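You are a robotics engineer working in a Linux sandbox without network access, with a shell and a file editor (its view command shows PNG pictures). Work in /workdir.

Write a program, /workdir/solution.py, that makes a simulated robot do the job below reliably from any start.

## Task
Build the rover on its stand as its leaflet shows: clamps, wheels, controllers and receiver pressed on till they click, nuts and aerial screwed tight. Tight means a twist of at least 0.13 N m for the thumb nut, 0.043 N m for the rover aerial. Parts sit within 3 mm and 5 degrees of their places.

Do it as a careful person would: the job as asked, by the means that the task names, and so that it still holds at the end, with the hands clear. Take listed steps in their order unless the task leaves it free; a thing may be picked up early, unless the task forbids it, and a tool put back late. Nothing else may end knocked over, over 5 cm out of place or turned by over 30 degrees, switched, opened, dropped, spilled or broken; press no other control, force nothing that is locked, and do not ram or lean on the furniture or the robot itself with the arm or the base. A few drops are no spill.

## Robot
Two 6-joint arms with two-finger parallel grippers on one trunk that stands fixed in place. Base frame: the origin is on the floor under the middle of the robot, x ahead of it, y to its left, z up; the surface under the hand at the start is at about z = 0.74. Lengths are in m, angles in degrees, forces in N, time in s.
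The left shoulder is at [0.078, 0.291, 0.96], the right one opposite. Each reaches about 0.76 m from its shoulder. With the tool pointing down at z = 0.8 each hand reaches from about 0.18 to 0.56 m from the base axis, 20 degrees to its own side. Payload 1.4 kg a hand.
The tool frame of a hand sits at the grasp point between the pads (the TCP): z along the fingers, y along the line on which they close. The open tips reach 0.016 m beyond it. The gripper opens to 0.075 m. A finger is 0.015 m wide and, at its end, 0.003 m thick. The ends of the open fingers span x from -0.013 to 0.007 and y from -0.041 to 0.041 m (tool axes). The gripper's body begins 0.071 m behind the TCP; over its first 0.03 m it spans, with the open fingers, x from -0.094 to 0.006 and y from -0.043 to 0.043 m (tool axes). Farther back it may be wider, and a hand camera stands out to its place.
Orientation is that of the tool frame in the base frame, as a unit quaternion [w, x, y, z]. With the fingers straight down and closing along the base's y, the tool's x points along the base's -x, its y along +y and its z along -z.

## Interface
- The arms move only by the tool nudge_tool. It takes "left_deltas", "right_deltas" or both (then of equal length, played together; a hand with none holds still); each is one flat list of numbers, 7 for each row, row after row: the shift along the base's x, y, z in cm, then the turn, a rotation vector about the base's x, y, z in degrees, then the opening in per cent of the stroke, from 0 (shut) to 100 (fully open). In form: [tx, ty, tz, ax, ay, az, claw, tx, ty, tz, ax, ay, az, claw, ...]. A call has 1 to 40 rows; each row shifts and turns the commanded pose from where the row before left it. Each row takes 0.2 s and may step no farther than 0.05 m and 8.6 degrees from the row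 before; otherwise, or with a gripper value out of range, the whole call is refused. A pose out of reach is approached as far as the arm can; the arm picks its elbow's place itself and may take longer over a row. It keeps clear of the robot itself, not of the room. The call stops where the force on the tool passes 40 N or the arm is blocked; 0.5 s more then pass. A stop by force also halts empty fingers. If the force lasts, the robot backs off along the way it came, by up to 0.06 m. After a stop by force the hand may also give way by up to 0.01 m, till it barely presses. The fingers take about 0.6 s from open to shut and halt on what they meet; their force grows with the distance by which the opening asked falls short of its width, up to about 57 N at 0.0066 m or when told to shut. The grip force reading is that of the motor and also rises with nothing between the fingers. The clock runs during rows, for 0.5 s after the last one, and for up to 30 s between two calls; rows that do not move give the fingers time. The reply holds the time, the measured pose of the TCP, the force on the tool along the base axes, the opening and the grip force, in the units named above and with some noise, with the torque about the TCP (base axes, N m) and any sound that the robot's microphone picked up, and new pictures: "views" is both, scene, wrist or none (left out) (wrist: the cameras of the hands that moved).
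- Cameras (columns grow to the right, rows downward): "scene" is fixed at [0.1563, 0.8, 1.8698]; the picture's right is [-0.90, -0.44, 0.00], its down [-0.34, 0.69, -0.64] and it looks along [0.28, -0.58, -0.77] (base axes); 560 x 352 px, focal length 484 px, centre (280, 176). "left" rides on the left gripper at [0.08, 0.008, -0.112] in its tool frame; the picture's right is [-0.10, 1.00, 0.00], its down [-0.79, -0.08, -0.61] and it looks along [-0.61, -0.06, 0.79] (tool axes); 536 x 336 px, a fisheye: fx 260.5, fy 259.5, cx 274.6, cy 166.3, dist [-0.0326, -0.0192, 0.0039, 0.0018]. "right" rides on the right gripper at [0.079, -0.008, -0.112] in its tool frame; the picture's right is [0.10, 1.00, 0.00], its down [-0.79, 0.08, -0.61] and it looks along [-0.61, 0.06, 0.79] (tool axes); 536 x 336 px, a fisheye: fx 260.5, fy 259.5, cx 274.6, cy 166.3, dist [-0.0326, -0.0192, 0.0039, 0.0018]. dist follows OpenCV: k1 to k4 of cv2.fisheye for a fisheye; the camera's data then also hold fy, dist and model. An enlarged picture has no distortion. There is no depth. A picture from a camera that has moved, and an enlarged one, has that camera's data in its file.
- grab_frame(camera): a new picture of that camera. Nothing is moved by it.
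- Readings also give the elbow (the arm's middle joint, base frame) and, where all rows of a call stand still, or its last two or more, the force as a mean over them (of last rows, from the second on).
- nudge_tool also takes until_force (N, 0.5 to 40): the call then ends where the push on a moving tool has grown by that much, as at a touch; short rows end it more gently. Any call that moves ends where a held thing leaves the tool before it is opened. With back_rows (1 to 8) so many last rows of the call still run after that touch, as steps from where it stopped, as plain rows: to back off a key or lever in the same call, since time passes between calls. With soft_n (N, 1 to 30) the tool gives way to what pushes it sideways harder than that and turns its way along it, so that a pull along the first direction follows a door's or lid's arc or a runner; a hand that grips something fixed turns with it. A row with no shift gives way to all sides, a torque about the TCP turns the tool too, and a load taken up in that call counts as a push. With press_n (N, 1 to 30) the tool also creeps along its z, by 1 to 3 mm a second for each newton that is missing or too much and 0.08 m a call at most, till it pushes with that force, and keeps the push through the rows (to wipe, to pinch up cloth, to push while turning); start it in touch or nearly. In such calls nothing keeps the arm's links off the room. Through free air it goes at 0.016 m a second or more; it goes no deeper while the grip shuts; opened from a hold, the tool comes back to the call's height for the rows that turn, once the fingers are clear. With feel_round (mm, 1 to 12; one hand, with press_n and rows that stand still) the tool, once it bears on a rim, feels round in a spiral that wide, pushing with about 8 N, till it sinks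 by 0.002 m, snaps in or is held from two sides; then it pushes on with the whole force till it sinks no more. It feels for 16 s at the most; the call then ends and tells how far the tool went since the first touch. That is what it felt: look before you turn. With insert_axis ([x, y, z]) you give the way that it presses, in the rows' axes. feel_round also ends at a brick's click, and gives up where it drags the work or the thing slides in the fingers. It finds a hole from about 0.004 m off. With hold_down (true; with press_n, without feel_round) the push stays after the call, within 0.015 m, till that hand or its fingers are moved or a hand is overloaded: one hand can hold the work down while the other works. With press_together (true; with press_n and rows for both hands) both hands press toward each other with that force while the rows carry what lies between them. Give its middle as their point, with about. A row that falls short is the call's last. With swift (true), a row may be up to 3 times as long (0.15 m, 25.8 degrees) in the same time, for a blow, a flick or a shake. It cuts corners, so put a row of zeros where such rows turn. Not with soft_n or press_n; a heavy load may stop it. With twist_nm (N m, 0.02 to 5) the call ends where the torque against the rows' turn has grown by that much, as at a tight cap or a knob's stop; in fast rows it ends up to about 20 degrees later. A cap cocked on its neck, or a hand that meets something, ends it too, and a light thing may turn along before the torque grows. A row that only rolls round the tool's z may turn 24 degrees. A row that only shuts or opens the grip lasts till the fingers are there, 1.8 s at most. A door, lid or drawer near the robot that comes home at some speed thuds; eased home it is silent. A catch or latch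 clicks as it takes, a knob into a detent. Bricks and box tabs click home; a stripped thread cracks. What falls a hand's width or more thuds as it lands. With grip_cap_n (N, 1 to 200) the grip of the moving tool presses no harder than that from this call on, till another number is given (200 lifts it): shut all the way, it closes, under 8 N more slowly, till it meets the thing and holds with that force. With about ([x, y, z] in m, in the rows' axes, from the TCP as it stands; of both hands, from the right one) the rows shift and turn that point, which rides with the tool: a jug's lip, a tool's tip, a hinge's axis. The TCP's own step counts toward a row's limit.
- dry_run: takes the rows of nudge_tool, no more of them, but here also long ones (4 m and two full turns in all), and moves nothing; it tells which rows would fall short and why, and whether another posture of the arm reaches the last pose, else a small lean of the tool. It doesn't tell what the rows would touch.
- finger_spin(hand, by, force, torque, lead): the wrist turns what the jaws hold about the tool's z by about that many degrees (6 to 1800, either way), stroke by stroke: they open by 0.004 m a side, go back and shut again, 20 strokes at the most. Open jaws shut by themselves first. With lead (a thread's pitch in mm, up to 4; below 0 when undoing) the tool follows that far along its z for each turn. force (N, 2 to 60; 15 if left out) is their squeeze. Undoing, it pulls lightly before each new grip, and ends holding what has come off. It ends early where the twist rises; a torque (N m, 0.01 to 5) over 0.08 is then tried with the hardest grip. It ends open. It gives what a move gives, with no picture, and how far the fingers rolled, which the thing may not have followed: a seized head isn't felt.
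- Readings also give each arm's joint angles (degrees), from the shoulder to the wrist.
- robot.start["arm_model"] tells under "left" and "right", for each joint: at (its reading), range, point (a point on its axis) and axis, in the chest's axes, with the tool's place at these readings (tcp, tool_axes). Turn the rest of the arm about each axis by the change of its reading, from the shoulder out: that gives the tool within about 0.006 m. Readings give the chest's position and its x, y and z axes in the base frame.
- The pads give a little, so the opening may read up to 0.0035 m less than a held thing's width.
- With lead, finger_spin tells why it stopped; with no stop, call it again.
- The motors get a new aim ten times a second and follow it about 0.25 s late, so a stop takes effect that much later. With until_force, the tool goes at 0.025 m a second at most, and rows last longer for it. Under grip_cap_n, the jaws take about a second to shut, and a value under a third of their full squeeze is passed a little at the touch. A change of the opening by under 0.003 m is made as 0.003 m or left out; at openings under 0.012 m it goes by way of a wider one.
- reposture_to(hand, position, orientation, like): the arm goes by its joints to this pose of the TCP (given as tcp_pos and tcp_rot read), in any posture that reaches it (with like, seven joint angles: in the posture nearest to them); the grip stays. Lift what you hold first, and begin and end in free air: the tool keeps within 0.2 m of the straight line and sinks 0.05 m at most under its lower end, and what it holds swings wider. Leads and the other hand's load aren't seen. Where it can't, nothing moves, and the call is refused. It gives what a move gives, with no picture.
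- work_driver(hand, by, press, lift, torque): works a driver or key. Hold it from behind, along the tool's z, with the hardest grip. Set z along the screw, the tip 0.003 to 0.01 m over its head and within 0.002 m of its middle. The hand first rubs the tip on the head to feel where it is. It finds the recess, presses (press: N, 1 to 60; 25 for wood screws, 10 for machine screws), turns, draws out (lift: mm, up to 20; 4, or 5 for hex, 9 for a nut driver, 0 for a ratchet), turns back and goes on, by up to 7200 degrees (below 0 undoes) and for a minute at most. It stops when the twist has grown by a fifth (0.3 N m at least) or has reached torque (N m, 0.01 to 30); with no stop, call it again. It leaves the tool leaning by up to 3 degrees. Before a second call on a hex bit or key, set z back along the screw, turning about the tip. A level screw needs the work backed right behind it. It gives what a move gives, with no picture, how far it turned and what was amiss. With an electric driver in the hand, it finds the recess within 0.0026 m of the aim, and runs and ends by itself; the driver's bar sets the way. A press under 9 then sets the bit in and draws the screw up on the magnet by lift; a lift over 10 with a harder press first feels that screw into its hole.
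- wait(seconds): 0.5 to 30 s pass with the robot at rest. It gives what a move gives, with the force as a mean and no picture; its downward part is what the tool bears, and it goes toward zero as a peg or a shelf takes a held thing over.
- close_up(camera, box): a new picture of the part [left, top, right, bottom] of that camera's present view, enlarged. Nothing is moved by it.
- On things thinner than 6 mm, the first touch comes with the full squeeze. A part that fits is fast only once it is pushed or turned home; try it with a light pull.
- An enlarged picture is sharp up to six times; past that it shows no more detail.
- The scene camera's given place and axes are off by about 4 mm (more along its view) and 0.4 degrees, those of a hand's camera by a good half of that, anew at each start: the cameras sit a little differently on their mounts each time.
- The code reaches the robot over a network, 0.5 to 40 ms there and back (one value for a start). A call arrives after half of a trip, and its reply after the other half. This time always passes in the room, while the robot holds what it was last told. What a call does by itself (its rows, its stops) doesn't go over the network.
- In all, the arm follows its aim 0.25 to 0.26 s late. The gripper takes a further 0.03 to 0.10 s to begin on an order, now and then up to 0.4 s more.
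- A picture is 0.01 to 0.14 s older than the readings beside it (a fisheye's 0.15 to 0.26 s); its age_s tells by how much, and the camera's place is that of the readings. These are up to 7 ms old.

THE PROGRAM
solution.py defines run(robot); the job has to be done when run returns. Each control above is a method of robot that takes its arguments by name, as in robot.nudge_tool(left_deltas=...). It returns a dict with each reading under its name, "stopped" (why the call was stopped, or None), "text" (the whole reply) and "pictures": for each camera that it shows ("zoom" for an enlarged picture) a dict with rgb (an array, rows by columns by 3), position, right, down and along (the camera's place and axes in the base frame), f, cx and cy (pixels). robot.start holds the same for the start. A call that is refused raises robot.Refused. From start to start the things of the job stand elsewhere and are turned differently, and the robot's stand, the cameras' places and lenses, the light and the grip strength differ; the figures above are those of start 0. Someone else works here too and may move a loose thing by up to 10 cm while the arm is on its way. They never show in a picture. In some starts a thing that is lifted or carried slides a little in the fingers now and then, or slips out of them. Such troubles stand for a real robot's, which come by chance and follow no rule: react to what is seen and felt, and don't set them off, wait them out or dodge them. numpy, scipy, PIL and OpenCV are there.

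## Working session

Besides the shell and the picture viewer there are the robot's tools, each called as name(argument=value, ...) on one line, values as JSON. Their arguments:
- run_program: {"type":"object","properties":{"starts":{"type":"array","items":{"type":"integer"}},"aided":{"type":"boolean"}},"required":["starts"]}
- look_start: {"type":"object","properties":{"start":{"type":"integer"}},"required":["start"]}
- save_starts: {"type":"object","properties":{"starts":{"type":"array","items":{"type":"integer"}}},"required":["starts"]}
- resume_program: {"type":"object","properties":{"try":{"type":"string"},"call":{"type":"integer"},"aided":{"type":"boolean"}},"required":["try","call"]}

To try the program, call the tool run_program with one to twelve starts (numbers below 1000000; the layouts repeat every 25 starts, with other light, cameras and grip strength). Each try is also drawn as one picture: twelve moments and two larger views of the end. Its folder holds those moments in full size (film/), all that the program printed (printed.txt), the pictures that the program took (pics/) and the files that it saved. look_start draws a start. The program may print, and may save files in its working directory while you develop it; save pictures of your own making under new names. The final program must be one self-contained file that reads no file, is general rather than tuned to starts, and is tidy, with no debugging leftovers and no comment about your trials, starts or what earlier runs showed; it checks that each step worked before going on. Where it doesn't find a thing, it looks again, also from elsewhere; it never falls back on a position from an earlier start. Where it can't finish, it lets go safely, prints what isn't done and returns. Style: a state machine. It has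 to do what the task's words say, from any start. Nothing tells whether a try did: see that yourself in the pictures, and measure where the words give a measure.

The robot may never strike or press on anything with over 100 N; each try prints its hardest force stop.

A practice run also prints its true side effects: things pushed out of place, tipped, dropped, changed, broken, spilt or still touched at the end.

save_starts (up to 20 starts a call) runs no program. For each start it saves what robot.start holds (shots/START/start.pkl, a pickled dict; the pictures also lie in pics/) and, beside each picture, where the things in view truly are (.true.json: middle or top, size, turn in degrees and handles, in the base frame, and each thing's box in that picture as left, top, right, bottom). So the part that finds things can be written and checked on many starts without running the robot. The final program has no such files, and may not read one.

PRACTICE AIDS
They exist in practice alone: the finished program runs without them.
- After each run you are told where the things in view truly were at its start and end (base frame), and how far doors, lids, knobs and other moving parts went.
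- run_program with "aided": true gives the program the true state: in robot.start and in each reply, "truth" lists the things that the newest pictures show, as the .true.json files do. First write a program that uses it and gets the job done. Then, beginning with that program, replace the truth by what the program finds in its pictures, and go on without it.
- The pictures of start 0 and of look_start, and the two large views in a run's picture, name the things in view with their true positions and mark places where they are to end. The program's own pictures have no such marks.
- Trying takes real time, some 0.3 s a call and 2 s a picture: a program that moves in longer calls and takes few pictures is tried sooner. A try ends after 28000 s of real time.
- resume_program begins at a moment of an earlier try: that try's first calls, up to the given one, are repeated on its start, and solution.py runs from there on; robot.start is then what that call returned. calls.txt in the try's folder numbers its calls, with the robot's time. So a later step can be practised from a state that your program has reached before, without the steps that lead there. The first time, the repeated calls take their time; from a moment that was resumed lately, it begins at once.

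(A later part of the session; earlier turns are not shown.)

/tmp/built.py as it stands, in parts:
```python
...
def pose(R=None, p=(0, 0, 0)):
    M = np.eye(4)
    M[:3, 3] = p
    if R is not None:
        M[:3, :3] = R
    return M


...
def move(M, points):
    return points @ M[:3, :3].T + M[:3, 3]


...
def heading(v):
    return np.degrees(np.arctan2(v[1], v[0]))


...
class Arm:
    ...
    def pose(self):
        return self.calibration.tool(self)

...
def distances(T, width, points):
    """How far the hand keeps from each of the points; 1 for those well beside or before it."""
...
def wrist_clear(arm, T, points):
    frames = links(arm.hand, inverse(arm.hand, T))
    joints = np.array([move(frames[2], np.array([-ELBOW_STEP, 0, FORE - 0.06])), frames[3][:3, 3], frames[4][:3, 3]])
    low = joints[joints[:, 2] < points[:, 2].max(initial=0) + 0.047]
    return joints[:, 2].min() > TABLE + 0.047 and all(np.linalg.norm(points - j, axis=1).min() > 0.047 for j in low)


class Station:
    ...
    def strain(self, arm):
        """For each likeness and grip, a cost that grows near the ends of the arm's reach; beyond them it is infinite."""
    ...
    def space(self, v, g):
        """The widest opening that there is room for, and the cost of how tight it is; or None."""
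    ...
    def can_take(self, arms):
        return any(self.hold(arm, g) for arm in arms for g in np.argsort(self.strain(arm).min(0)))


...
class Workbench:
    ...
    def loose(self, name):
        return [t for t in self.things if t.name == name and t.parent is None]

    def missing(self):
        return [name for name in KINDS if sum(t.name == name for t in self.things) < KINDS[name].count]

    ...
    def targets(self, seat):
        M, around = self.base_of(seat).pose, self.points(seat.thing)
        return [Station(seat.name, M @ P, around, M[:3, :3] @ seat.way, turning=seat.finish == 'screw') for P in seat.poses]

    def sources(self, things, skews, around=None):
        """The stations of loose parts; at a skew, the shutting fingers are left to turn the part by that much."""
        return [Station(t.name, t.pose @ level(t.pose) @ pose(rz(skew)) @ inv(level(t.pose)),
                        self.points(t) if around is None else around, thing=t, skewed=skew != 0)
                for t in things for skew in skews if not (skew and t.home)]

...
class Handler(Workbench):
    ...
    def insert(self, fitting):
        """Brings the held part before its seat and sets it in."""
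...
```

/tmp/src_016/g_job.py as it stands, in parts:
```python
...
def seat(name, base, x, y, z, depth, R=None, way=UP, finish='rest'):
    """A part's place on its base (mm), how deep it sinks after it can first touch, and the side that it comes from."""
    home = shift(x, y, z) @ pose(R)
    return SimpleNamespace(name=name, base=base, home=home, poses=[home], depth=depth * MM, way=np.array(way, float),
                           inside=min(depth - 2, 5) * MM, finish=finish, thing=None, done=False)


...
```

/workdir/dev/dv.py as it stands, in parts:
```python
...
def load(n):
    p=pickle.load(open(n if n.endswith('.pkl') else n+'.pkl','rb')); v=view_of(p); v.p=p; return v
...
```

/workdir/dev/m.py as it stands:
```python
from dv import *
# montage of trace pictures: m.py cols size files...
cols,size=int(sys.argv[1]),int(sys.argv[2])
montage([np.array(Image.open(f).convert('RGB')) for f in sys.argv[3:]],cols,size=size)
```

```bash
cd /workdir; cat > /tmp/q4.py <<'E'
import sys; sys.path.insert(0,'/workdir/dev')
from harness import *
from i_machine import *
builtins.say=lambda *a:None
for f in sys.argv[1:]:
    j=pickle.load(open(f,'rb')); print(f,j.seat.name,j.missing())
    for t in j.things:
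        if t.name in('wheel','rack','chassis','holder'): print('  ',t.name,np.round(t.pose[:3,3]*1000),np.round(heading(t.pose[:,0])),t.rest is None,t.home and t.home.name,t.spread,round(t.merit,2))
    T=j.targets(j.seat); print('targets',[t.can_take(j.arms) for t in T],[np.round(T[0].strain(a).min(),2) for a in j.arms])
    print('sources',[s.can_take(j.arms) for s in j.sources(j.loose(j.seat.name),(0,))])
    st=T[0]
    for a in j.arms:
        s=st.strain(a)
        for g in np.argsort(s[0])[:6]:
            if np.isfinite(s[0,g]):
                Tl=st.tools[0,g]
                print('   ',a.hand,g,round(s[0,g],2),st.space(0,g),wrist_clear(a,Tl,st.around),{t.name+str(i):round(distances(Tl,0.023,move(t.pose,SURFACES[t.name])).min()*1000,1) for i,t in enumerate(j.things) if distances(Tl,0.023,move(t.pose,SURFACES[t.name])).min()<0.004})
E
python /tmp/q4.py runs/020_start0/ck/0574_plan.pkl runs/020_start3/ck/0329_plan.pkl
```

```text
runs/020_start0/ck/0574_plan.pkl wheel []
   chassis [598. -65. 772.] -0.0 False None 8.0 0.8
   rack [559. 237. 740.] -7.0 False None 8.0 0.75
   wheel [557. 214. 773.] -7.0 True rack 2.0 0.0
   wheel [562. 263. 772.] -7.0 True rack 8.0 0.0
   rack [ 548. -371.  739.] -1.0 False None 2.0 0.71
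   wheel [ 547. -396.  773.] 179.0 True rack 2.0 0.0
   wheel [ 547. -343.  774.] 179.0 True rack 2.0 0.0
   holder [502. 357. 740.] 74.0 False None 8.0 0.62
targets [False] [np.float64(0.07), np.float64(0.02)]
sources [True, True, True, True]
    left 34 0.07 None True {'chassis0': np.float64(0.8), 'motor15': np.float64(0.3)}
    left 70 0.15 None True {'chassis0': np.float64(-5.7), 'clamp13': np.float64(1.3), 'motor15': np.float64(0.5)}
    left 106 0.37 None True {'chassis0': np.float64(-6.4), 'motor12': np.float64(-1.8), 'clamp13': np.float64(1.3), 'motor15': np.float64(0.4)}
    left 32 0.56 None True {'chassis0': np.float64(2.7), 'motor15': np.float64(0.4)}
    right 34 0.02 None True {'chassis0': np.float64(0.8), 'motor15': np.float64(0.3)}
    right 70 0.03 None True {'chassis0': np.float64(-5.7), 'clamp13': np.float64(1.3), 'motor15': np.float64(0.5)}
    right 106 0.06 None True {'chassis0': np.float64(-6.4), 'motor12': np.float64(-1.8), 'clamp13': np.float64(1.3), 'motor15': np.float64(0.4)}
    right 32 0.07 None True {'chassis0': np.float64(2.7), 'motor15': np.float64(0.4)}
    right 68 0.15 None True {'chassis0': np.float64(3.0), 'motor15': np.float64(0.6)}
    right 104 0.36 None True {'chassis0': np.float64(3.0), 'clamp13': np.float64(1.3), 'motor15': np.float64(0.4)}
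runs/020_start3/ck/0329_plan.pkl wheel []
   chassis [544.  36. 772.] -0.0 False None 8.0 0.67
   rack [ 473. -252.  738.] -3.0 False None 2.0 0.68
   wheel [ 468. -273.  773.] 177.0 True rack 2.0 0.0
   wheel [ 474. -222.  773.] 177.0 True rack 2.0 0.0
   rack [603. 230. 740.] 23.0 False None 2.0 0.65
   wheel [611. 206. 773.] 23.0 True rack 2.0 0.0
   wheel [591. 255. 774.] 23.0 True rack 2.0 0.0
   holder [532. 416. 741.] 6.0 False None 2.0 0.62
targets [False] [np.float64(0.0), np.float64(0.16)]
sources [True, True, True, True]
    left 102 0.0 None True {'chassis0': np.float64(2.4), 'motor15': np.float64(-0.5)}
    left 28 0.0 None True {'chassis0': np.float64(2.3), 'motor15': np.float64(-0.5)}
    left 66 0.0 None True {'motor15': np.float64(-0.4)}
    left 104 0.0 None True {'chassis0': np.float64(3.0), 'clamp10': np.float64(0.1), 'motor15': np.float64(-0.5)}
    left 30 0.0 None True {'chassis0': np.float64(2.7), 'motor15': np.float64(-0.4)}
    left 68 0.0 None True {'chassis0': np.float64(3.0), 'motor15': np.float64(-0.4)}
    right 34 0.16 None True {'chassis0': np.float64(0.8), 'motor15': np.float64(-0.4)}
    right 70 0.33 None True {'chassis0': np.float64(-5.7), 'clamp10': np.float64(-0.4), 'motor14': np.float64(4.0), 'motor15': np.float64(-0.5)}
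    right 106 1.04 None True {'chassis0': np.float64(-6.4), 'clamp10': np.float64(-2.0), 'motor14': np.float64(-2.5), 'motor15': np.float64(-0.6)}
```

```bash
cd /workdir; awk '/STATE fit 6/{f=1} f' runs/020_start5/log.txt | grep -v 'see chassis' | cut -c1-170 | head -80
```

```text
[409 627s] STATE fit 6 wheel
[411 630s]   see wheel found 0.86 sure 0.85 surprise 2.5 moved [ 0.09 -1.78  0.21  1.66 -0.14 -0.5 ]
[411 630s]    aim 17.11 [ 4.12 -0.   17.21] room 37.62 2.48
[413 632s]   see wheel found 0.87 sure 0.86 surprise 1.6 moved [-0.1   0.97 -0.08 -1.3   0.17  0.44]
[413 632s]    aim 17.4 [-1.43  0.    2.24] room 39.2 2.02
[418 637s]      advance 9.41 [-1.35  0.   -1.91]
[419 639s]      advance 6.91 [-1.46  0.   -1.  ]
[420 640s]      pushed  -3.18 [-0.46  0.    0.82]
[423 641s]   see wheel found 0.85 sure 0.84 surprise 2.2 moved [-0.68 -0.06  0.03  0.07 -0.77  0.24]
[423 641s]    aim 1.07 [-1.67  0.    1.43] room 39.52 0.93
[424 643s]      press [-0. -5.  0.] [-0.41  0.   -0.25  0.51 -2.4  -0.29] [ 1.5  6.  -1.1]
[425 644s]      press [ -0.01 -10.     0.  ] [-0.38  0.11 -0.72  1.25 -5.71  0.11] [ 8.4 13.4 -2.9]
[426 646s]      press [ -0.01 -14.     5.25] [-0.68  0.   -0.94  2.42 -7.38  1.35] [ 1.5 13.8 -5.8]
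[430 651s] STATE check 6 wheel
[431 651s]   see wheel found 0.88 sure 0.88 surprise 7.3 moved [ 1.23  1.69  1.55 -0.88  3.53 -2.05]
[431 651s]    MISFIT wheel [-0.33  0.69  0.28] 0.26
[431 651s] STATE fasten 6 wheel
[438 668s]      press [-0. -5.  0.] [ 0.06 -0.06 -0.06 -0.57 -0.48  0.78] [ 1.3  3.7 -1.1]
[439 669s]      press [ -0.01 -10.     0.  ] [-0.4  -0.29 -0.41 -4.09 -2.61  2.5 ] [ 9.7  3.6 -4.7]
[440 670s]      press [ -0.01 -14.     0.  ] [-0.48 -0.35 -0.67 -4.86 -4.7   3.75] [ 3.2 11.9 -3.1]
[441 671s]      press [ -0.02 -17.     0.  ] [-0.35 -0.49 -0.68 -4.47 -6.11  5.  ] [-11.1  21.    2.6]
[442 672s]      press [ -0.02 -20.     0.  ] [-0.75 -1.19 -0.7  -3.2  -7.52  8.3 ] [ 4.4 16.1 -1.6]
[445 677s] STATE check 6 wheel
[446 677s]   see wheel found 0.75 sure 0.74 surprise 1.4 moved [ 0.05 -0.34 -1.4   0.25  1.37  0.35]
[446 677s]    MISFIT wheel [0.24 1.37 0.35] 1.41
[446 677s] STATE fasten 6 wheel
[454 686s]      press [-0. -5.  0.] [-0.11 -0.17  0.08  0.56  0.18  2.31] [ 0.6  3.7 -0.7]
[455 688s]      press [ -0.01 -10.     0.  ] [-0.31 -0.36 -0.11  0.57 -2.67  5.02] [0.2 8.7 0. ]
[456 689s]      press [ -0.01 -14.     0.  ] [-0.48 -0.71 -0.33  0.23 -4.48  6.15] [12.8  6.8 -4.3]
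[457 690s]      press [ -0.02 -17.     0.  ] [-0.37 -0.76 -0.4  -1.57 -5.64  5.53] [ 4.3 12.4 -0.8]
[458 692s]    ! nudge_tool stopped: stopped in row 3 (left hand): the arm was blocked (hand on something outside); the commanded pose is now the measured one
[458 692s]      press [ -0.02 -20.     0.  ] [ 0.79 -0.82  1.32  2.12 -1.15 -1.07] [-0.9  2.9  0.6]
[461 696s] STATE check 6 wheel
[462 696s]   see wheel found 0.75 sure 0.73 surprise 4.2 moved [-0.24  0.26 -1.84 -0.01  2.74  0.42]
[462 696s]    MISFIT wheel [-0.02  2.74  0.42] 1.86
[462 696s] STATE fasten 6 wheel
[472 709s] STATE check 6 wheel
[473 709s]   see wheel found 0.73 sure 0.71 surprise 1.5 moved [ 0.01  0.04 -1.4   0.4   1.44  0.29]
[473 709s]    MISFIT wheel [0.4  1.44 0.29] 1.4
[473 709s] STATE plan 6 wheel
[473 709s] STATE finish 6 wheel
```

```bash
cd /workdir; for n in 0 2 3 4 5 6 7; do echo "== $n"; awk '/STATE fit [45]/{f=1} /STATE (choose|plan)/{f=0} f' runs/020_start$n/log.txt | grep -E 'MISFIT|STATE|snap|thud|stopped|aim' | sed 's/ \+/ /g; s/STATE //; s/; the commanded.*//' | cut -c1-110 | awk '/ aim /{last=$0; next} {if(last) print last; last=""; print}' | grep -v 'check'; done
```

```text
== 0
[301 457s] fit 4 clamp
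[314 472s] aim -2.05 [0.09 0.08 0. ] room 30.64 4.44
[318 476s] MISFIT clamp [ 2.45 -1.29 -0.73] 8.16
[318 476s] fasten 4 clamp
[326 495s] ! nudge_tool stopped: stopped in row 3 (right hand): the arm was blocked (hand on something outside
[330 500s] MISFIT clamp [ 2.58 2.41 -0.84] 2.7
[330 500s] fasten 4 clamp
[340 512s] ! nudge_tool stopped: stopped in row 3 (right hand): the arm was blocked (hand on something outside
[344 516s] MISFIT clamp [ 2.47 2.93 -0.87] 2.66
[344 516s] fasten 4 clamp
[357 531s] TEXT heard: snap
[361 536s] MISFIT clamp [ 1.87 1.88 -1.48] 2.18
[375 552s] fit 5 clamp
[505 725s] aim 15.73 [ 5.22 -3.69 0. ] room 4.95 1.41
[505 725s] recover 5 clamp
[513 740s] ! nudge_tool stopped: stopped in row 2 (right hand): the force on the tool passed its limit at 40 N
[513 740s] TROUBLE the right arm stopped in row 2 (right hand): the force on the tool passed its limit at 40 N
[513 740s] recover 5 clamp
[542 785s] fit 5 clamp
[554 799s] aim -1.96 [-0.19 0.31 0. ] room 26.12 4.94
[558 804s] MISFIT clamp [ 0.02 -0.45 3.84] 18.92
[558 804s] fasten 5 clamp
[570 828s] TEXT heard: snap
[574 832s] MISFIT clamp [-0.38 -2.7 4.28] 3.08
== 2
[319 537s] fit 4 clamp
[441 659s] aim 5.88 [-0.34 -1.77 0. ] room 25.43 3.98
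[441 659s] recover 4 clamp
[462 696s] fit 4 clamp
[482 721s] aim -2.29 [0.08 0.05 0. ] room 26.46 2.52
[486 726s] MISFIT clamp [ 6.04 -2.36 -1.07] 11.52
== 3
[256 464s] fit 4 clamp
[268 478s] aim -2.71 [ 0.15 -0.06 0. ] room 26.93 5.46
[272 483s] MISFIT clamp [ 4.63 1.65 -0.51] 3.83
[272 483s] fasten 4 clamp
[283 506s] TEXT heard: snap
[287 510s] MISFIT clamp [0.3 1.4 1.46] 1.81
[297 528s] fit 5 clamp
[311 546s] aim -1.88 [-0.59 -0.13 0. ] room 14.88 3.76
[315 551s] MISFIT clamp [ 1.34 -0.07 1.21] 2.28
[315 551s] fasten 5 clamp
[325 569s] TEXT heard: snap
[329 574s] MISFIT clamp [0.24 0.9 4.29] 2.04
== 4
[255 394s] fit 4 clamp
[267 409s] aim 1.52 [-0.31 -0.06 0. ] room 17.59 4.1
[271 413s] MISFIT clamp [ 0.04 -0.17 3.44] 13.96
[271 413s] fasten 4 clamp
[281 435s] TEXT heard: snap
[285 440s] MISFIT clamp [0.25 1.21 1.99] 1.82
[312 483s] fit 5 clamp
[322 498s] aim -0.41 [ 1.32 -1.07 0. ] room 21.51 5.87
[326 503s] MISFIT clamp [ 1.57 -0.09 1.2 ] 1.07
[326 503s] fasten 5 clamp
[336 521s] TEXT heard: snap
[340 525s] MISFIT clamp [-0.09 4.17 6.17] 3.93
[340 525s] fasten 5 clamp
[358 547s] MISFIT clamp [0.05 3.8 5.91] 3.67
[358 547s] fasten 5 clamp
[372 564s] ! nudge_tool stopped: stopped in row 3 (left hand): the arm was blocked (hand on something outside)
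[376 569s] MISFIT clamp [-0.09 3.98 5.6 ] 3.98
[376 569s] finish 5 clamp
== 5
[288 435s] fit 4 clamp
[302 455s] aim -2.45 [-0.05 0.15 0. ] room 23.75 5.87
[306 460s] MISFIT clamp [ 2.28 -1.87 -1.1 ] 11.28
[306 460s] fasten 4 clamp
[318 482s] TEXT heard: snap
[322 487s] MISFIT clamp [ 0.57 -0.09 -0.4 ] 1.37
[363 558s] fit 5 clamp
[377 576s] aim -3.7 [-3.13 -0.55 0. ] room 14.68 5.31
[381 581s] MISFIT clamp [ 0.34 0.32 -0.12] 5.71
[381 581s] fasten 5 clamp
[394 605s] TEXT heard: snap
[398 610s] MISFIT clamp [0.26 0.15 0.05] 1.6
== 6
[242 369s] fit 4 clamp
[254 383s] aim -2.85 [-0.21 -0.08 0. ] room 20.73 3.61
[258 387s] MISFIT clamp [ 4.39 -1.49 0.7 ] 3.03
[258 387s] fasten 4 clamp
[271 407s] TEXT heard: snap
[275 411s] MISFIT clamp [-0.15 0.5 1.14] 0.71
[305 456s] fit 5 clamp
[319 473s] aim -2.27 [-0.69 0.87 0. ] room 17.05 4.67
[323 477s] MISFIT clamp [ 3.63 -7.01 -0.14] 3.07
== 7
[244 350s] fit 4 clamp
[256 368s] aim -3.82 [-0.86 -2.42 0. ] room 25.81 3.17
[260 372s] MISFIT clamp [14.15 5.43 -1.51] 19.39
[339 544s] fit 4 clamp
[359 570s] aim -2.85 [-0.01 0.14 0. ] room 23.32 4.69
[363 575s] MISFIT clamp [ 3.45 -1.35 -0.99] 10.09
[363 575s] fasten 4 clamp
[375 598s] TEXT heard: snap
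[379 602s] MISFIT clamp [ 0.68 0.58 -0.78] 2.07
```

```bash
cd /workdir; cat /tmp/mem.txt | awk '{print $1,$4,$9}' | tr '\n' ';'; echo; for n in 0 1 2 3 4 5 6 7 8 9; do a=$(stat -c %Y runs/020_start$n/ck/0000_survey.pkl); b=$(stat -c %Y runs/020_start$n/log.txt); echo $n $(date -d @$a +%T) $((b-a)) $(tail -1 runs/020_start$n/log.txt | cut -d']' -f1); done; cat > /tmp/l.sh <<'E'
# l.sh run start from to : list traces
ls /workdir/runs/$1_start$2/tr/*.jpg | awk -F/ -v a=$3 -v b=$4 '{n=substr($NF,1,4)+0; if(n>=a&&n<=b) print}' | grep "${5:-.}"
E
chmod +x /tmp/l.sh; python dev/m.py 4 400 $(/tmp/l.sh 020 4 340 340 clamp) $(/tmp/l.sh 020 3 329 329 clamp) $(/tmp/l.sh 020 2 486 486 clamp) $(/tmp/l.sh 020 6 323 323 clamp) $(/tmp/l.sh 020 7 246 260 clamp)
```

```text
01:06:32 364 0.58;01:08:32 1195 1.57;01:10:32 1210 3.90;01:12:32 1340 2.82;01:14:33 1239 1.41;01:16:33 1199 0.90;01:18:33 1265 0.71;01:20:33 1259 0.59;01:22:33 1197 1.06;01:24:33 1294 0.90;01:26:33 1036 0.75;01:28:33 947 0.44;01:30:33 903 0.17;01:32:33 889 0.85;01:34:33 778 0.73;01:36:33 710 0.54;01:38:33 532 0.11;01:40:33 533 0.08;01:42:33 452 0.06;01:44:33 473 0.05;01:46:33 459 0.13;01:48:33 457 0.02;01:50:33 467 0.00;01:52:33 462 0.00;01:54:33 477 0.07;01:56:33 466 0.05;01:58:33 466 0.04;02:00:33 492 0.02;02:02:33 468 0.16;02:04:33 385 0.05;02:06:33 474 0.32;02:08:33 399 0.21;02:10:33 389 0.02;02:12:33 373 0.04;
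0 01:08:08 1971 [574 832s
1 01:08:06 1694 [586 758s
2 01:09:01 1625 [486 726s
3 01:08:33 1172 [329 574s
4 01:08:08 1208 [376 569s
5 01:08:38 1510 [473 709s
6 01:08:37 972 [323 477s
7 01:09:05 1734 [489 842s
8 01:08:38 1053 [347 560s
9 01:08:09 3359 [1176 1517s
```

View /tmp/a.png

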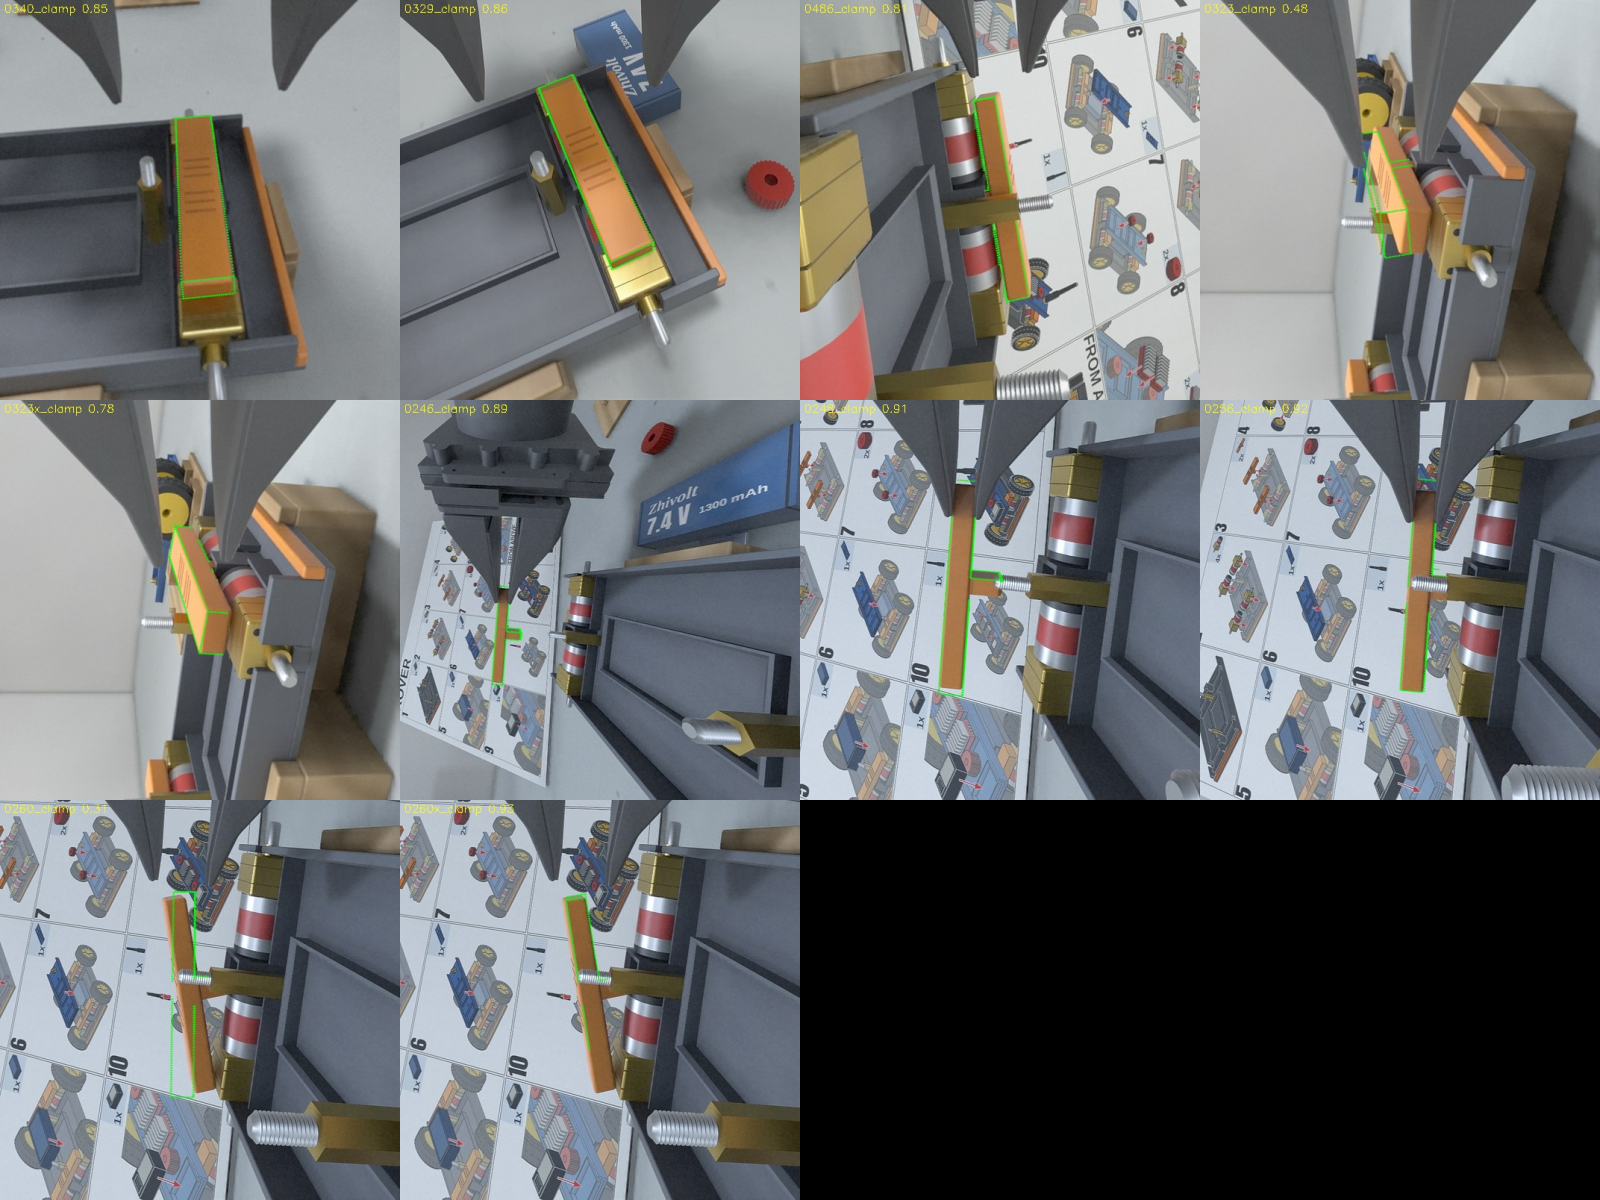

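```bash
cd /workdir; show(){ awk -v a=$2 -v b=$3 '{n=substr($1,2)+0} n>=a&&n<=b' runs/020_start$1/log.txt | grep -v 'see chassis' | sed 's/ \+/ /g; s/; the commanded.*//' | cut -c1-130; }; echo S0; show 0 64 110; echo S4; show 4 90 100; echo S5; show 5 74 100
```

```text
S0
[66 136s] see motor found 0.86 sure 0.84 surprise 0.5 moved [0.4 0.16 0.22 0.14 0.24 0.34]
[66 136s] STATE fit 0 motor
[68 144s] see motor found 0.91 sure 0.8 surprise 1.1 moved [-0.08 -0.23 0.38 0.71 0.06 0.28]
[68 144s] aim 47.84 [ 1.44 -1.07 -0. ] room 23.32 1.53
[70 146s] see motor found 0.89 sure 0.87 surprise 5.2 moved [ 0.71 1.35 0.39 -0.33 0.53 -0.04]
[70 146s] aim 24.17 [-0.07 -1.35 -0. ] room 22.69 1.32
[74 150s] advance 15.92 [-0.35 1.3 0. ]
[75 152s] advance 16.13 [0.89 2.23 0. ]
[76 153s] pushed 14.34 [0.76 2.64 0. ]
[79 156s] advance 15.64 [-0.04 1.35 0. ]
[80 156s] pushed 14.15 [0.09 1.69 0. ]
[81 158s] advance 15.22 [1.26 2.06 0. ]
[82 159s] pushed 14.54 [1.54 2.9 0. ]
[85 162s] advance 15.63 [0.72 1.53 0. ]
[86 163s] advance 15.63 [1.89 1.76 0. ]
[87 164s] pushed 14.29 [1.97 2.42 0. ]
[90 166s] see motor found 0.89 sure 0.85 surprise 2.8 moved [-0.53 1. -0.58 0.05 -0.45 0.27]
[90 166s] aim 16.18 [1.52 1.98 0. ] room 24.13 0.88
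[94 170s] advance 16.39 [0.64 2.91 0. ]
[95 171s] pushed 15.83 [0.68 3.58 0. ]
[98 174s] advance 16.15 [0.66 2.03 0. ]
[99 175s] pushed 15.23 [0.16 2.52 0. ]
[100 176s] advance 16.05 [2.04 2.31 0. ]
[101 177s] pushed 15.01 [2.16 2.89 0. ]
[106 182s] advance 16.73 [0.07 1.16 0. ]
[107 183s] advance 16.43 [1.67 2.36 0. ]
[108 184s] pushed 15.17 [1.57 2.46 0. ]
S4
[90 166s] grip 3.5 for 5.0 [-0.24 0.1 0.12 -0.44 0.04 -0.41]
[93 169s] see motor found 0.85 sure 0.33 surprise 0.7 moved [-0.36 -0.08 -0.2 0.05 -0.42 0.17]
[93 169s] see motor found 0.83 sure 0.34 surprise 0.1 moved [-0.52 -0.1 0.16 -0.07 -0.48 0.16]
[93 169s] STATE fit 1 motor
[95 175s] see motor found 0.64 sure 0.14 surprise 5.1 moved [ 5.06 0.55 0.63 -0.38 -0.76 1.88]
[95 175s] see motor found 0.76 sure 0.28 surprise 7.5 moved [12.54 3.61 1.75 0.24 3.05 2.05]
[95 175s] aim 31.52 [-11.72 -8.35 0. ] room 5.82 4.29
[97 178s] see motor found 0.66 sure 0.2 surprise 5.3 moved [-0.27 0.15 -0.63 0.29 0.59 1.73]
[97 178s] see motor found 0.69 sure 0.23 surprise 1.1 moved [-1.18 0.01 -0.09 -0.1 -0.54 2.18]
[97 178s] aim 56.9 [13.82 7.66 0. ] room 5.82 4.29
[98 180s] ! nudge_tool stopped: stopped in row 2 (right hand): the force on the tool passed its limit at 40 N (the readings are fr
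[98 180s] TROUBLE the right arm stopped in row 2 (right hand): the force on the tool passed its limit at 40 N (the readings are fr
[98 180s] STATE recover 1 motor
S5
[76 148s] see motor found 0.87 sure 0.84 surprise 1.9 moved [-0.16 -0.39 0.28 -0.35 -0.24 -0.13]
[76 148s] STATE fit 0 motor
[78 152s] see motor found 0.88 sure 0.83 surprise 0.8 moved [ 0.37 -0.46 -0.11 0.15 -0.32 -0.56]
[78 152s] aim 58.45 [ 1.46 1.88 -0. ] room 21.42 4.28
[80 155s] see motor found 0.84 sure 0.82 surprise 0.6 moved [-0.35 -0.12 -0.15 -0.14 -0.41 0.75]
[80 155s] aim 23.69 [-1.78 0.34 -0. ] room 21.59 3.52
[83 158s] advance 16.07 [-0.96 1.51 0. ]
[84 160s] advance 15.76 [1.47 1.43 0. ]
[85 161s] pushed 15.22 [0.86 1.63 0. ]
[90 165s] advance 15.93 [0.34 1.94 0. ]
[91 166s] pushed 14.98 [-0.38 2.16 0. ]
[92 167s] advance 15.98 [1.14 1.7 0. ]
[93 168s] pushed 16.18 [0.76 2.38 0. ]
[97 172s] advance 16.36 [0.32 0.54 0. ]
[98 173s] advance 15.71 [1.82 0.2 0. ]
[99 174s] pushed 14.93 [1.23 0.49 0. ]
```

```bash
cd /workdir; grep -h -B1 -A3 dragged runs/020_start{8,9}/log.txt | grep -E 'dragged|found [a-z]' | sed 's/ \+/ /g' | cut -c1-130; grep -h dragged runs/020_start{1,2,3,5,6,7}/log.txt | sed 's/ \+/ /g'; python dev/m.py 4 400 $(/tmp/l.sh 020 8 55 104 'controller')
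```

```text
[61 145s] dragged 2.5 [ 3.81 -3.77 3.96 6.68 49.33 -3.27] [ -30.76 -114.92 0.53]
[74 157s] found controller [732.65 -92.39 739.93] 0.52
[59 125s] dragged 0.0 [ 0.04 0.35 -0.08 -0.32 2.28 -1.56] [-118.42 1.59 0.44]
[63 132s] found controller [683.09 70.08 740.17] 0.45
[72 159s] dragged 2.5 [ 0.01 0.36 -0.08 -0.29 1. -2.79] [-85.86 22.82 0.78]
[76 166s] found battery [672.46 -20.9 740.67] 0.59
[85 196s] dragged 0.0 [-0.75 -1.08 -0.51 0.29 -5.53 6.55] [-7.76 28.98 0. ]
[89 204s] found battery [665.24 3.02 739.9 ] 0.66
[98 224s] dragged 0.0 [ 0.59 -1.5 -0.02 5.27 1.3 8.45] [-15. 25.98 0. ]
[103 237s] found battery [664.21 3.85 739.91] 0.71
[111 257s] dragged 0.0 [ 0.36 -1.32 0.11 4.43 2.66 9.05] [-15. 25.98 0. ]
[116 270s] found battery [660.28 10.44 739.58] 0.75
[59 116s] dragged 0.0 [-0.09 -0.08 0.12 -0.24 1.44 -0.09] [ 77.62 -45.37 0.38]
[71 146s] dragged 0.0 [-0.06 -0.85 0.26 2.28 1.05 3.07] [-63.63 -64.19 0.05]
[57 125s] dragged 0.0 [-0.31 -1.39 0.25 4.62 -0.96 6.79] [-57.96 15.53 0. ]
[71 162s] dragged 0.0 [-0.18 -0.8 -0.03 1.99 -0.62 4.12] [-115.91 -31.06 0. ]
[62 125s] dragged 0.0 [ 0.04 0.03 0.13 0.44 -1.89 0.41] [-42.43 42.43 0. ]
[59 119s] dragged 0.0 [ 0.14 -0.94 -0.1 4.44 2.99 4.35] [-77.94 -45. 0. ]
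[331 509s] dragged 0.0 [-0.09 0.04 -0.38 -2.3 -1.75 -1.95] [-31.06 115.91 0. ]
[60 120s] dragged 0.0 [ 0.59 -1.13 0.21 3.89 2.96 5.27] [ -30.62 -114.77 -0.27]
[54 112s] dragged 0.0 [-0.03 -0.28 0.16 0.95 -1.85 1.67] [-60. 0. 0.]
[324 514s] dragged 0.0 [ 0.35 0.07 -0.16 -0.09 -0.04 -0.43] [15. 25.98 0. ]
[423 725s] dragged 2.5 [ -2.37 1.77 -1.5 -6.66 -10.03 -9. ] [ 30.44 -115.11 0.34]
```

View /tmp/a.png

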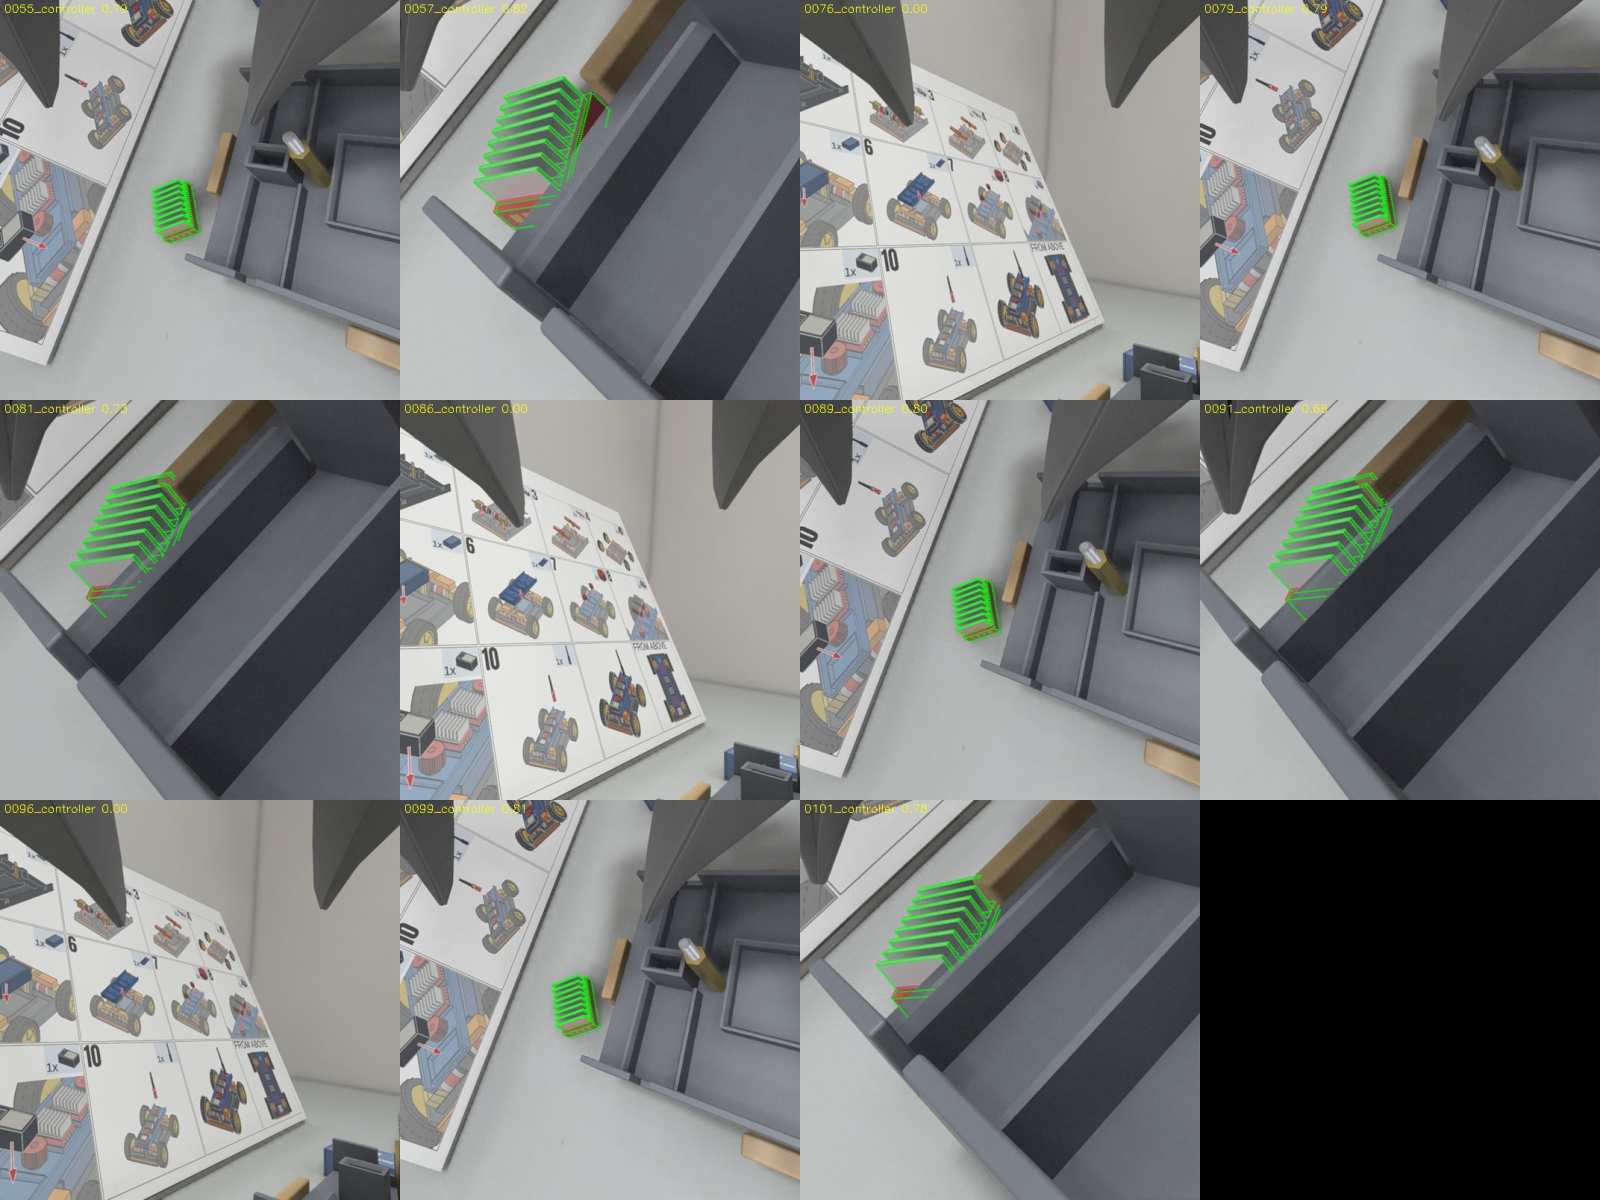

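```bash
cd /workdir; show(){ awk -v a=$2 -v b=$3 '{n=substr($1,2)+0} n>=a&&n<=b' runs/020_start$1/log.txt | sed 's/ \+/ /g; s/; the commanded.*//' | cut -c1-130; }; show 7 244 260; show 4 93 97; python dev/m.py 4 400 $(/tmp/l.sh 020 7 246 260 chassis) $(/tmp/l.sh 020 4 93 93 | head -1) $(/tmp/l.sh 020 4 95 97 | grep -v x_ | head -3)
```

```text
[244 350s] see clamp found 0.81 sure 0.68 surprise 2.9 moved [-1.2 0.48 0.64 0.4 0.71 0.56]
[244 350s] STATE fit 4 clamp
[246 359s] see clamp found 0.89 sure 0.7 surprise 7.4 moved [ 0.13 -0.27 -0.52 2.47 0.84 -0.51]
[246 359s] see chassis found 0.46 sure 0.0 surprise 38.1 moved [-0.08 0.05 0.01 -1.34 -4.52 -4.1 ]
[246 359s] aim 35.96 [1.89 3.38 0. ] room 27.76 6.11
[248 361s] see clamp found 0.91 sure 0.75 surprise 0.7 moved [-0.06 0.4 0.24 -0.53 -0.29 0.25]
[248 361s] see chassis found 0.29 sure 0.0 surprise 4.4 moved [ 0.05 -0.09 -0.3 1.5 -0.35 -0.44]
[248 361s] aim 11.63 [-0.52 0.69 0. ] room 26.89 5.43
[252 365s] advance 2.54 [0.23 0.04 0. ]
[253 366s] advance -1.95 [0.24 0.24 0. ]
[256 368s] see clamp found 0.92 sure 0.7 surprise 7.2 moved [ 0.25 0.03 1.47 -0.77 -2.51 0.36]
[256 368s] see chassis found 0.32 sure 0.0 surprise 2.4 moved [-0.07 -0.02 -0.08 -0.92 -1.2 0.09]
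[256 368s] aim -3.82 [-0.86 -2.42 0. ] room 25.81 3.17
[259 372s] STATE check 4 clamp
[260 372s] see chassis found 0.33 sure 0.0 surprise 18.1 moved [-0.02 -0.11 -0.46 1.3 -3.52 -1.76]
[260 372s] see clamp found 0.31 sure 0.14 surprise 16.5 moved [-3.31 0.92 3.26 -1.17 5.14 -0.62]
[260 372s] see clamp found 0.93 sure 0.77 surprise 13.1 moved [-13.46 -2.84 0.81 12.94 6.99 -5.68]
[260 372s] MISFIT clamp [14.15 5.43 -1.51] 19.39
[260 372s] STATE plan 4 clamp
[260 372s] ROUTE right 8.4 staged 4.53 [ 566.61 -168.08 791.34]
[260 372s] STATE take 4 clamp
[93 169s] see motor found 0.85 sure 0.33 surprise 0.7 moved [-0.36 -0.08 -0.2 0.05 -0.42 0.17]
[93 169s] see motor found 0.83 sure 0.34 surprise 0.1 moved [-0.52 -0.1 0.16 -0.07 -0.48 0.16]
[93 169s] STATE fit 1 motor
[95 175s] see motor found 0.64 sure 0.14 surprise 5.1 moved [ 5.06 0.55 0.63 -0.38 -0.76 1.88]
[95 175s] see motor found 0.76 sure 0.28 surprise 7.5 moved [12.54 3.61 1.75 0.24 3.05 2.05]
[95 175s] see chassis found 0.24 sure 0.0 surprise 17.0 moved [-0.07 0.02 -0.26 3.86 -0.96 -0.36]
[95 175s] aim 31.52 [-11.72 -8.35 0. ] room 5.82 4.29
[97 178s] see motor found 0.66 sure 0.2 surprise 5.3 moved [-0.27 0.15 -0.63 0.29 0.59 1.73]
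[97 178s] see motor found 0.69 sure 0.23 surprise 1.1 moved [-1.18 0.01 -0.09 -0.1 -0.54 2.18]
[97 178s] see chassis found 0.12 sure 0.0 surprise 0.8 moved [-0.01 -0.01 0.02 0.02 0.65 0.5 ]
[97 178s] aim 56.9 [13.82 7.66 0. ] room 5.82 4.29
```

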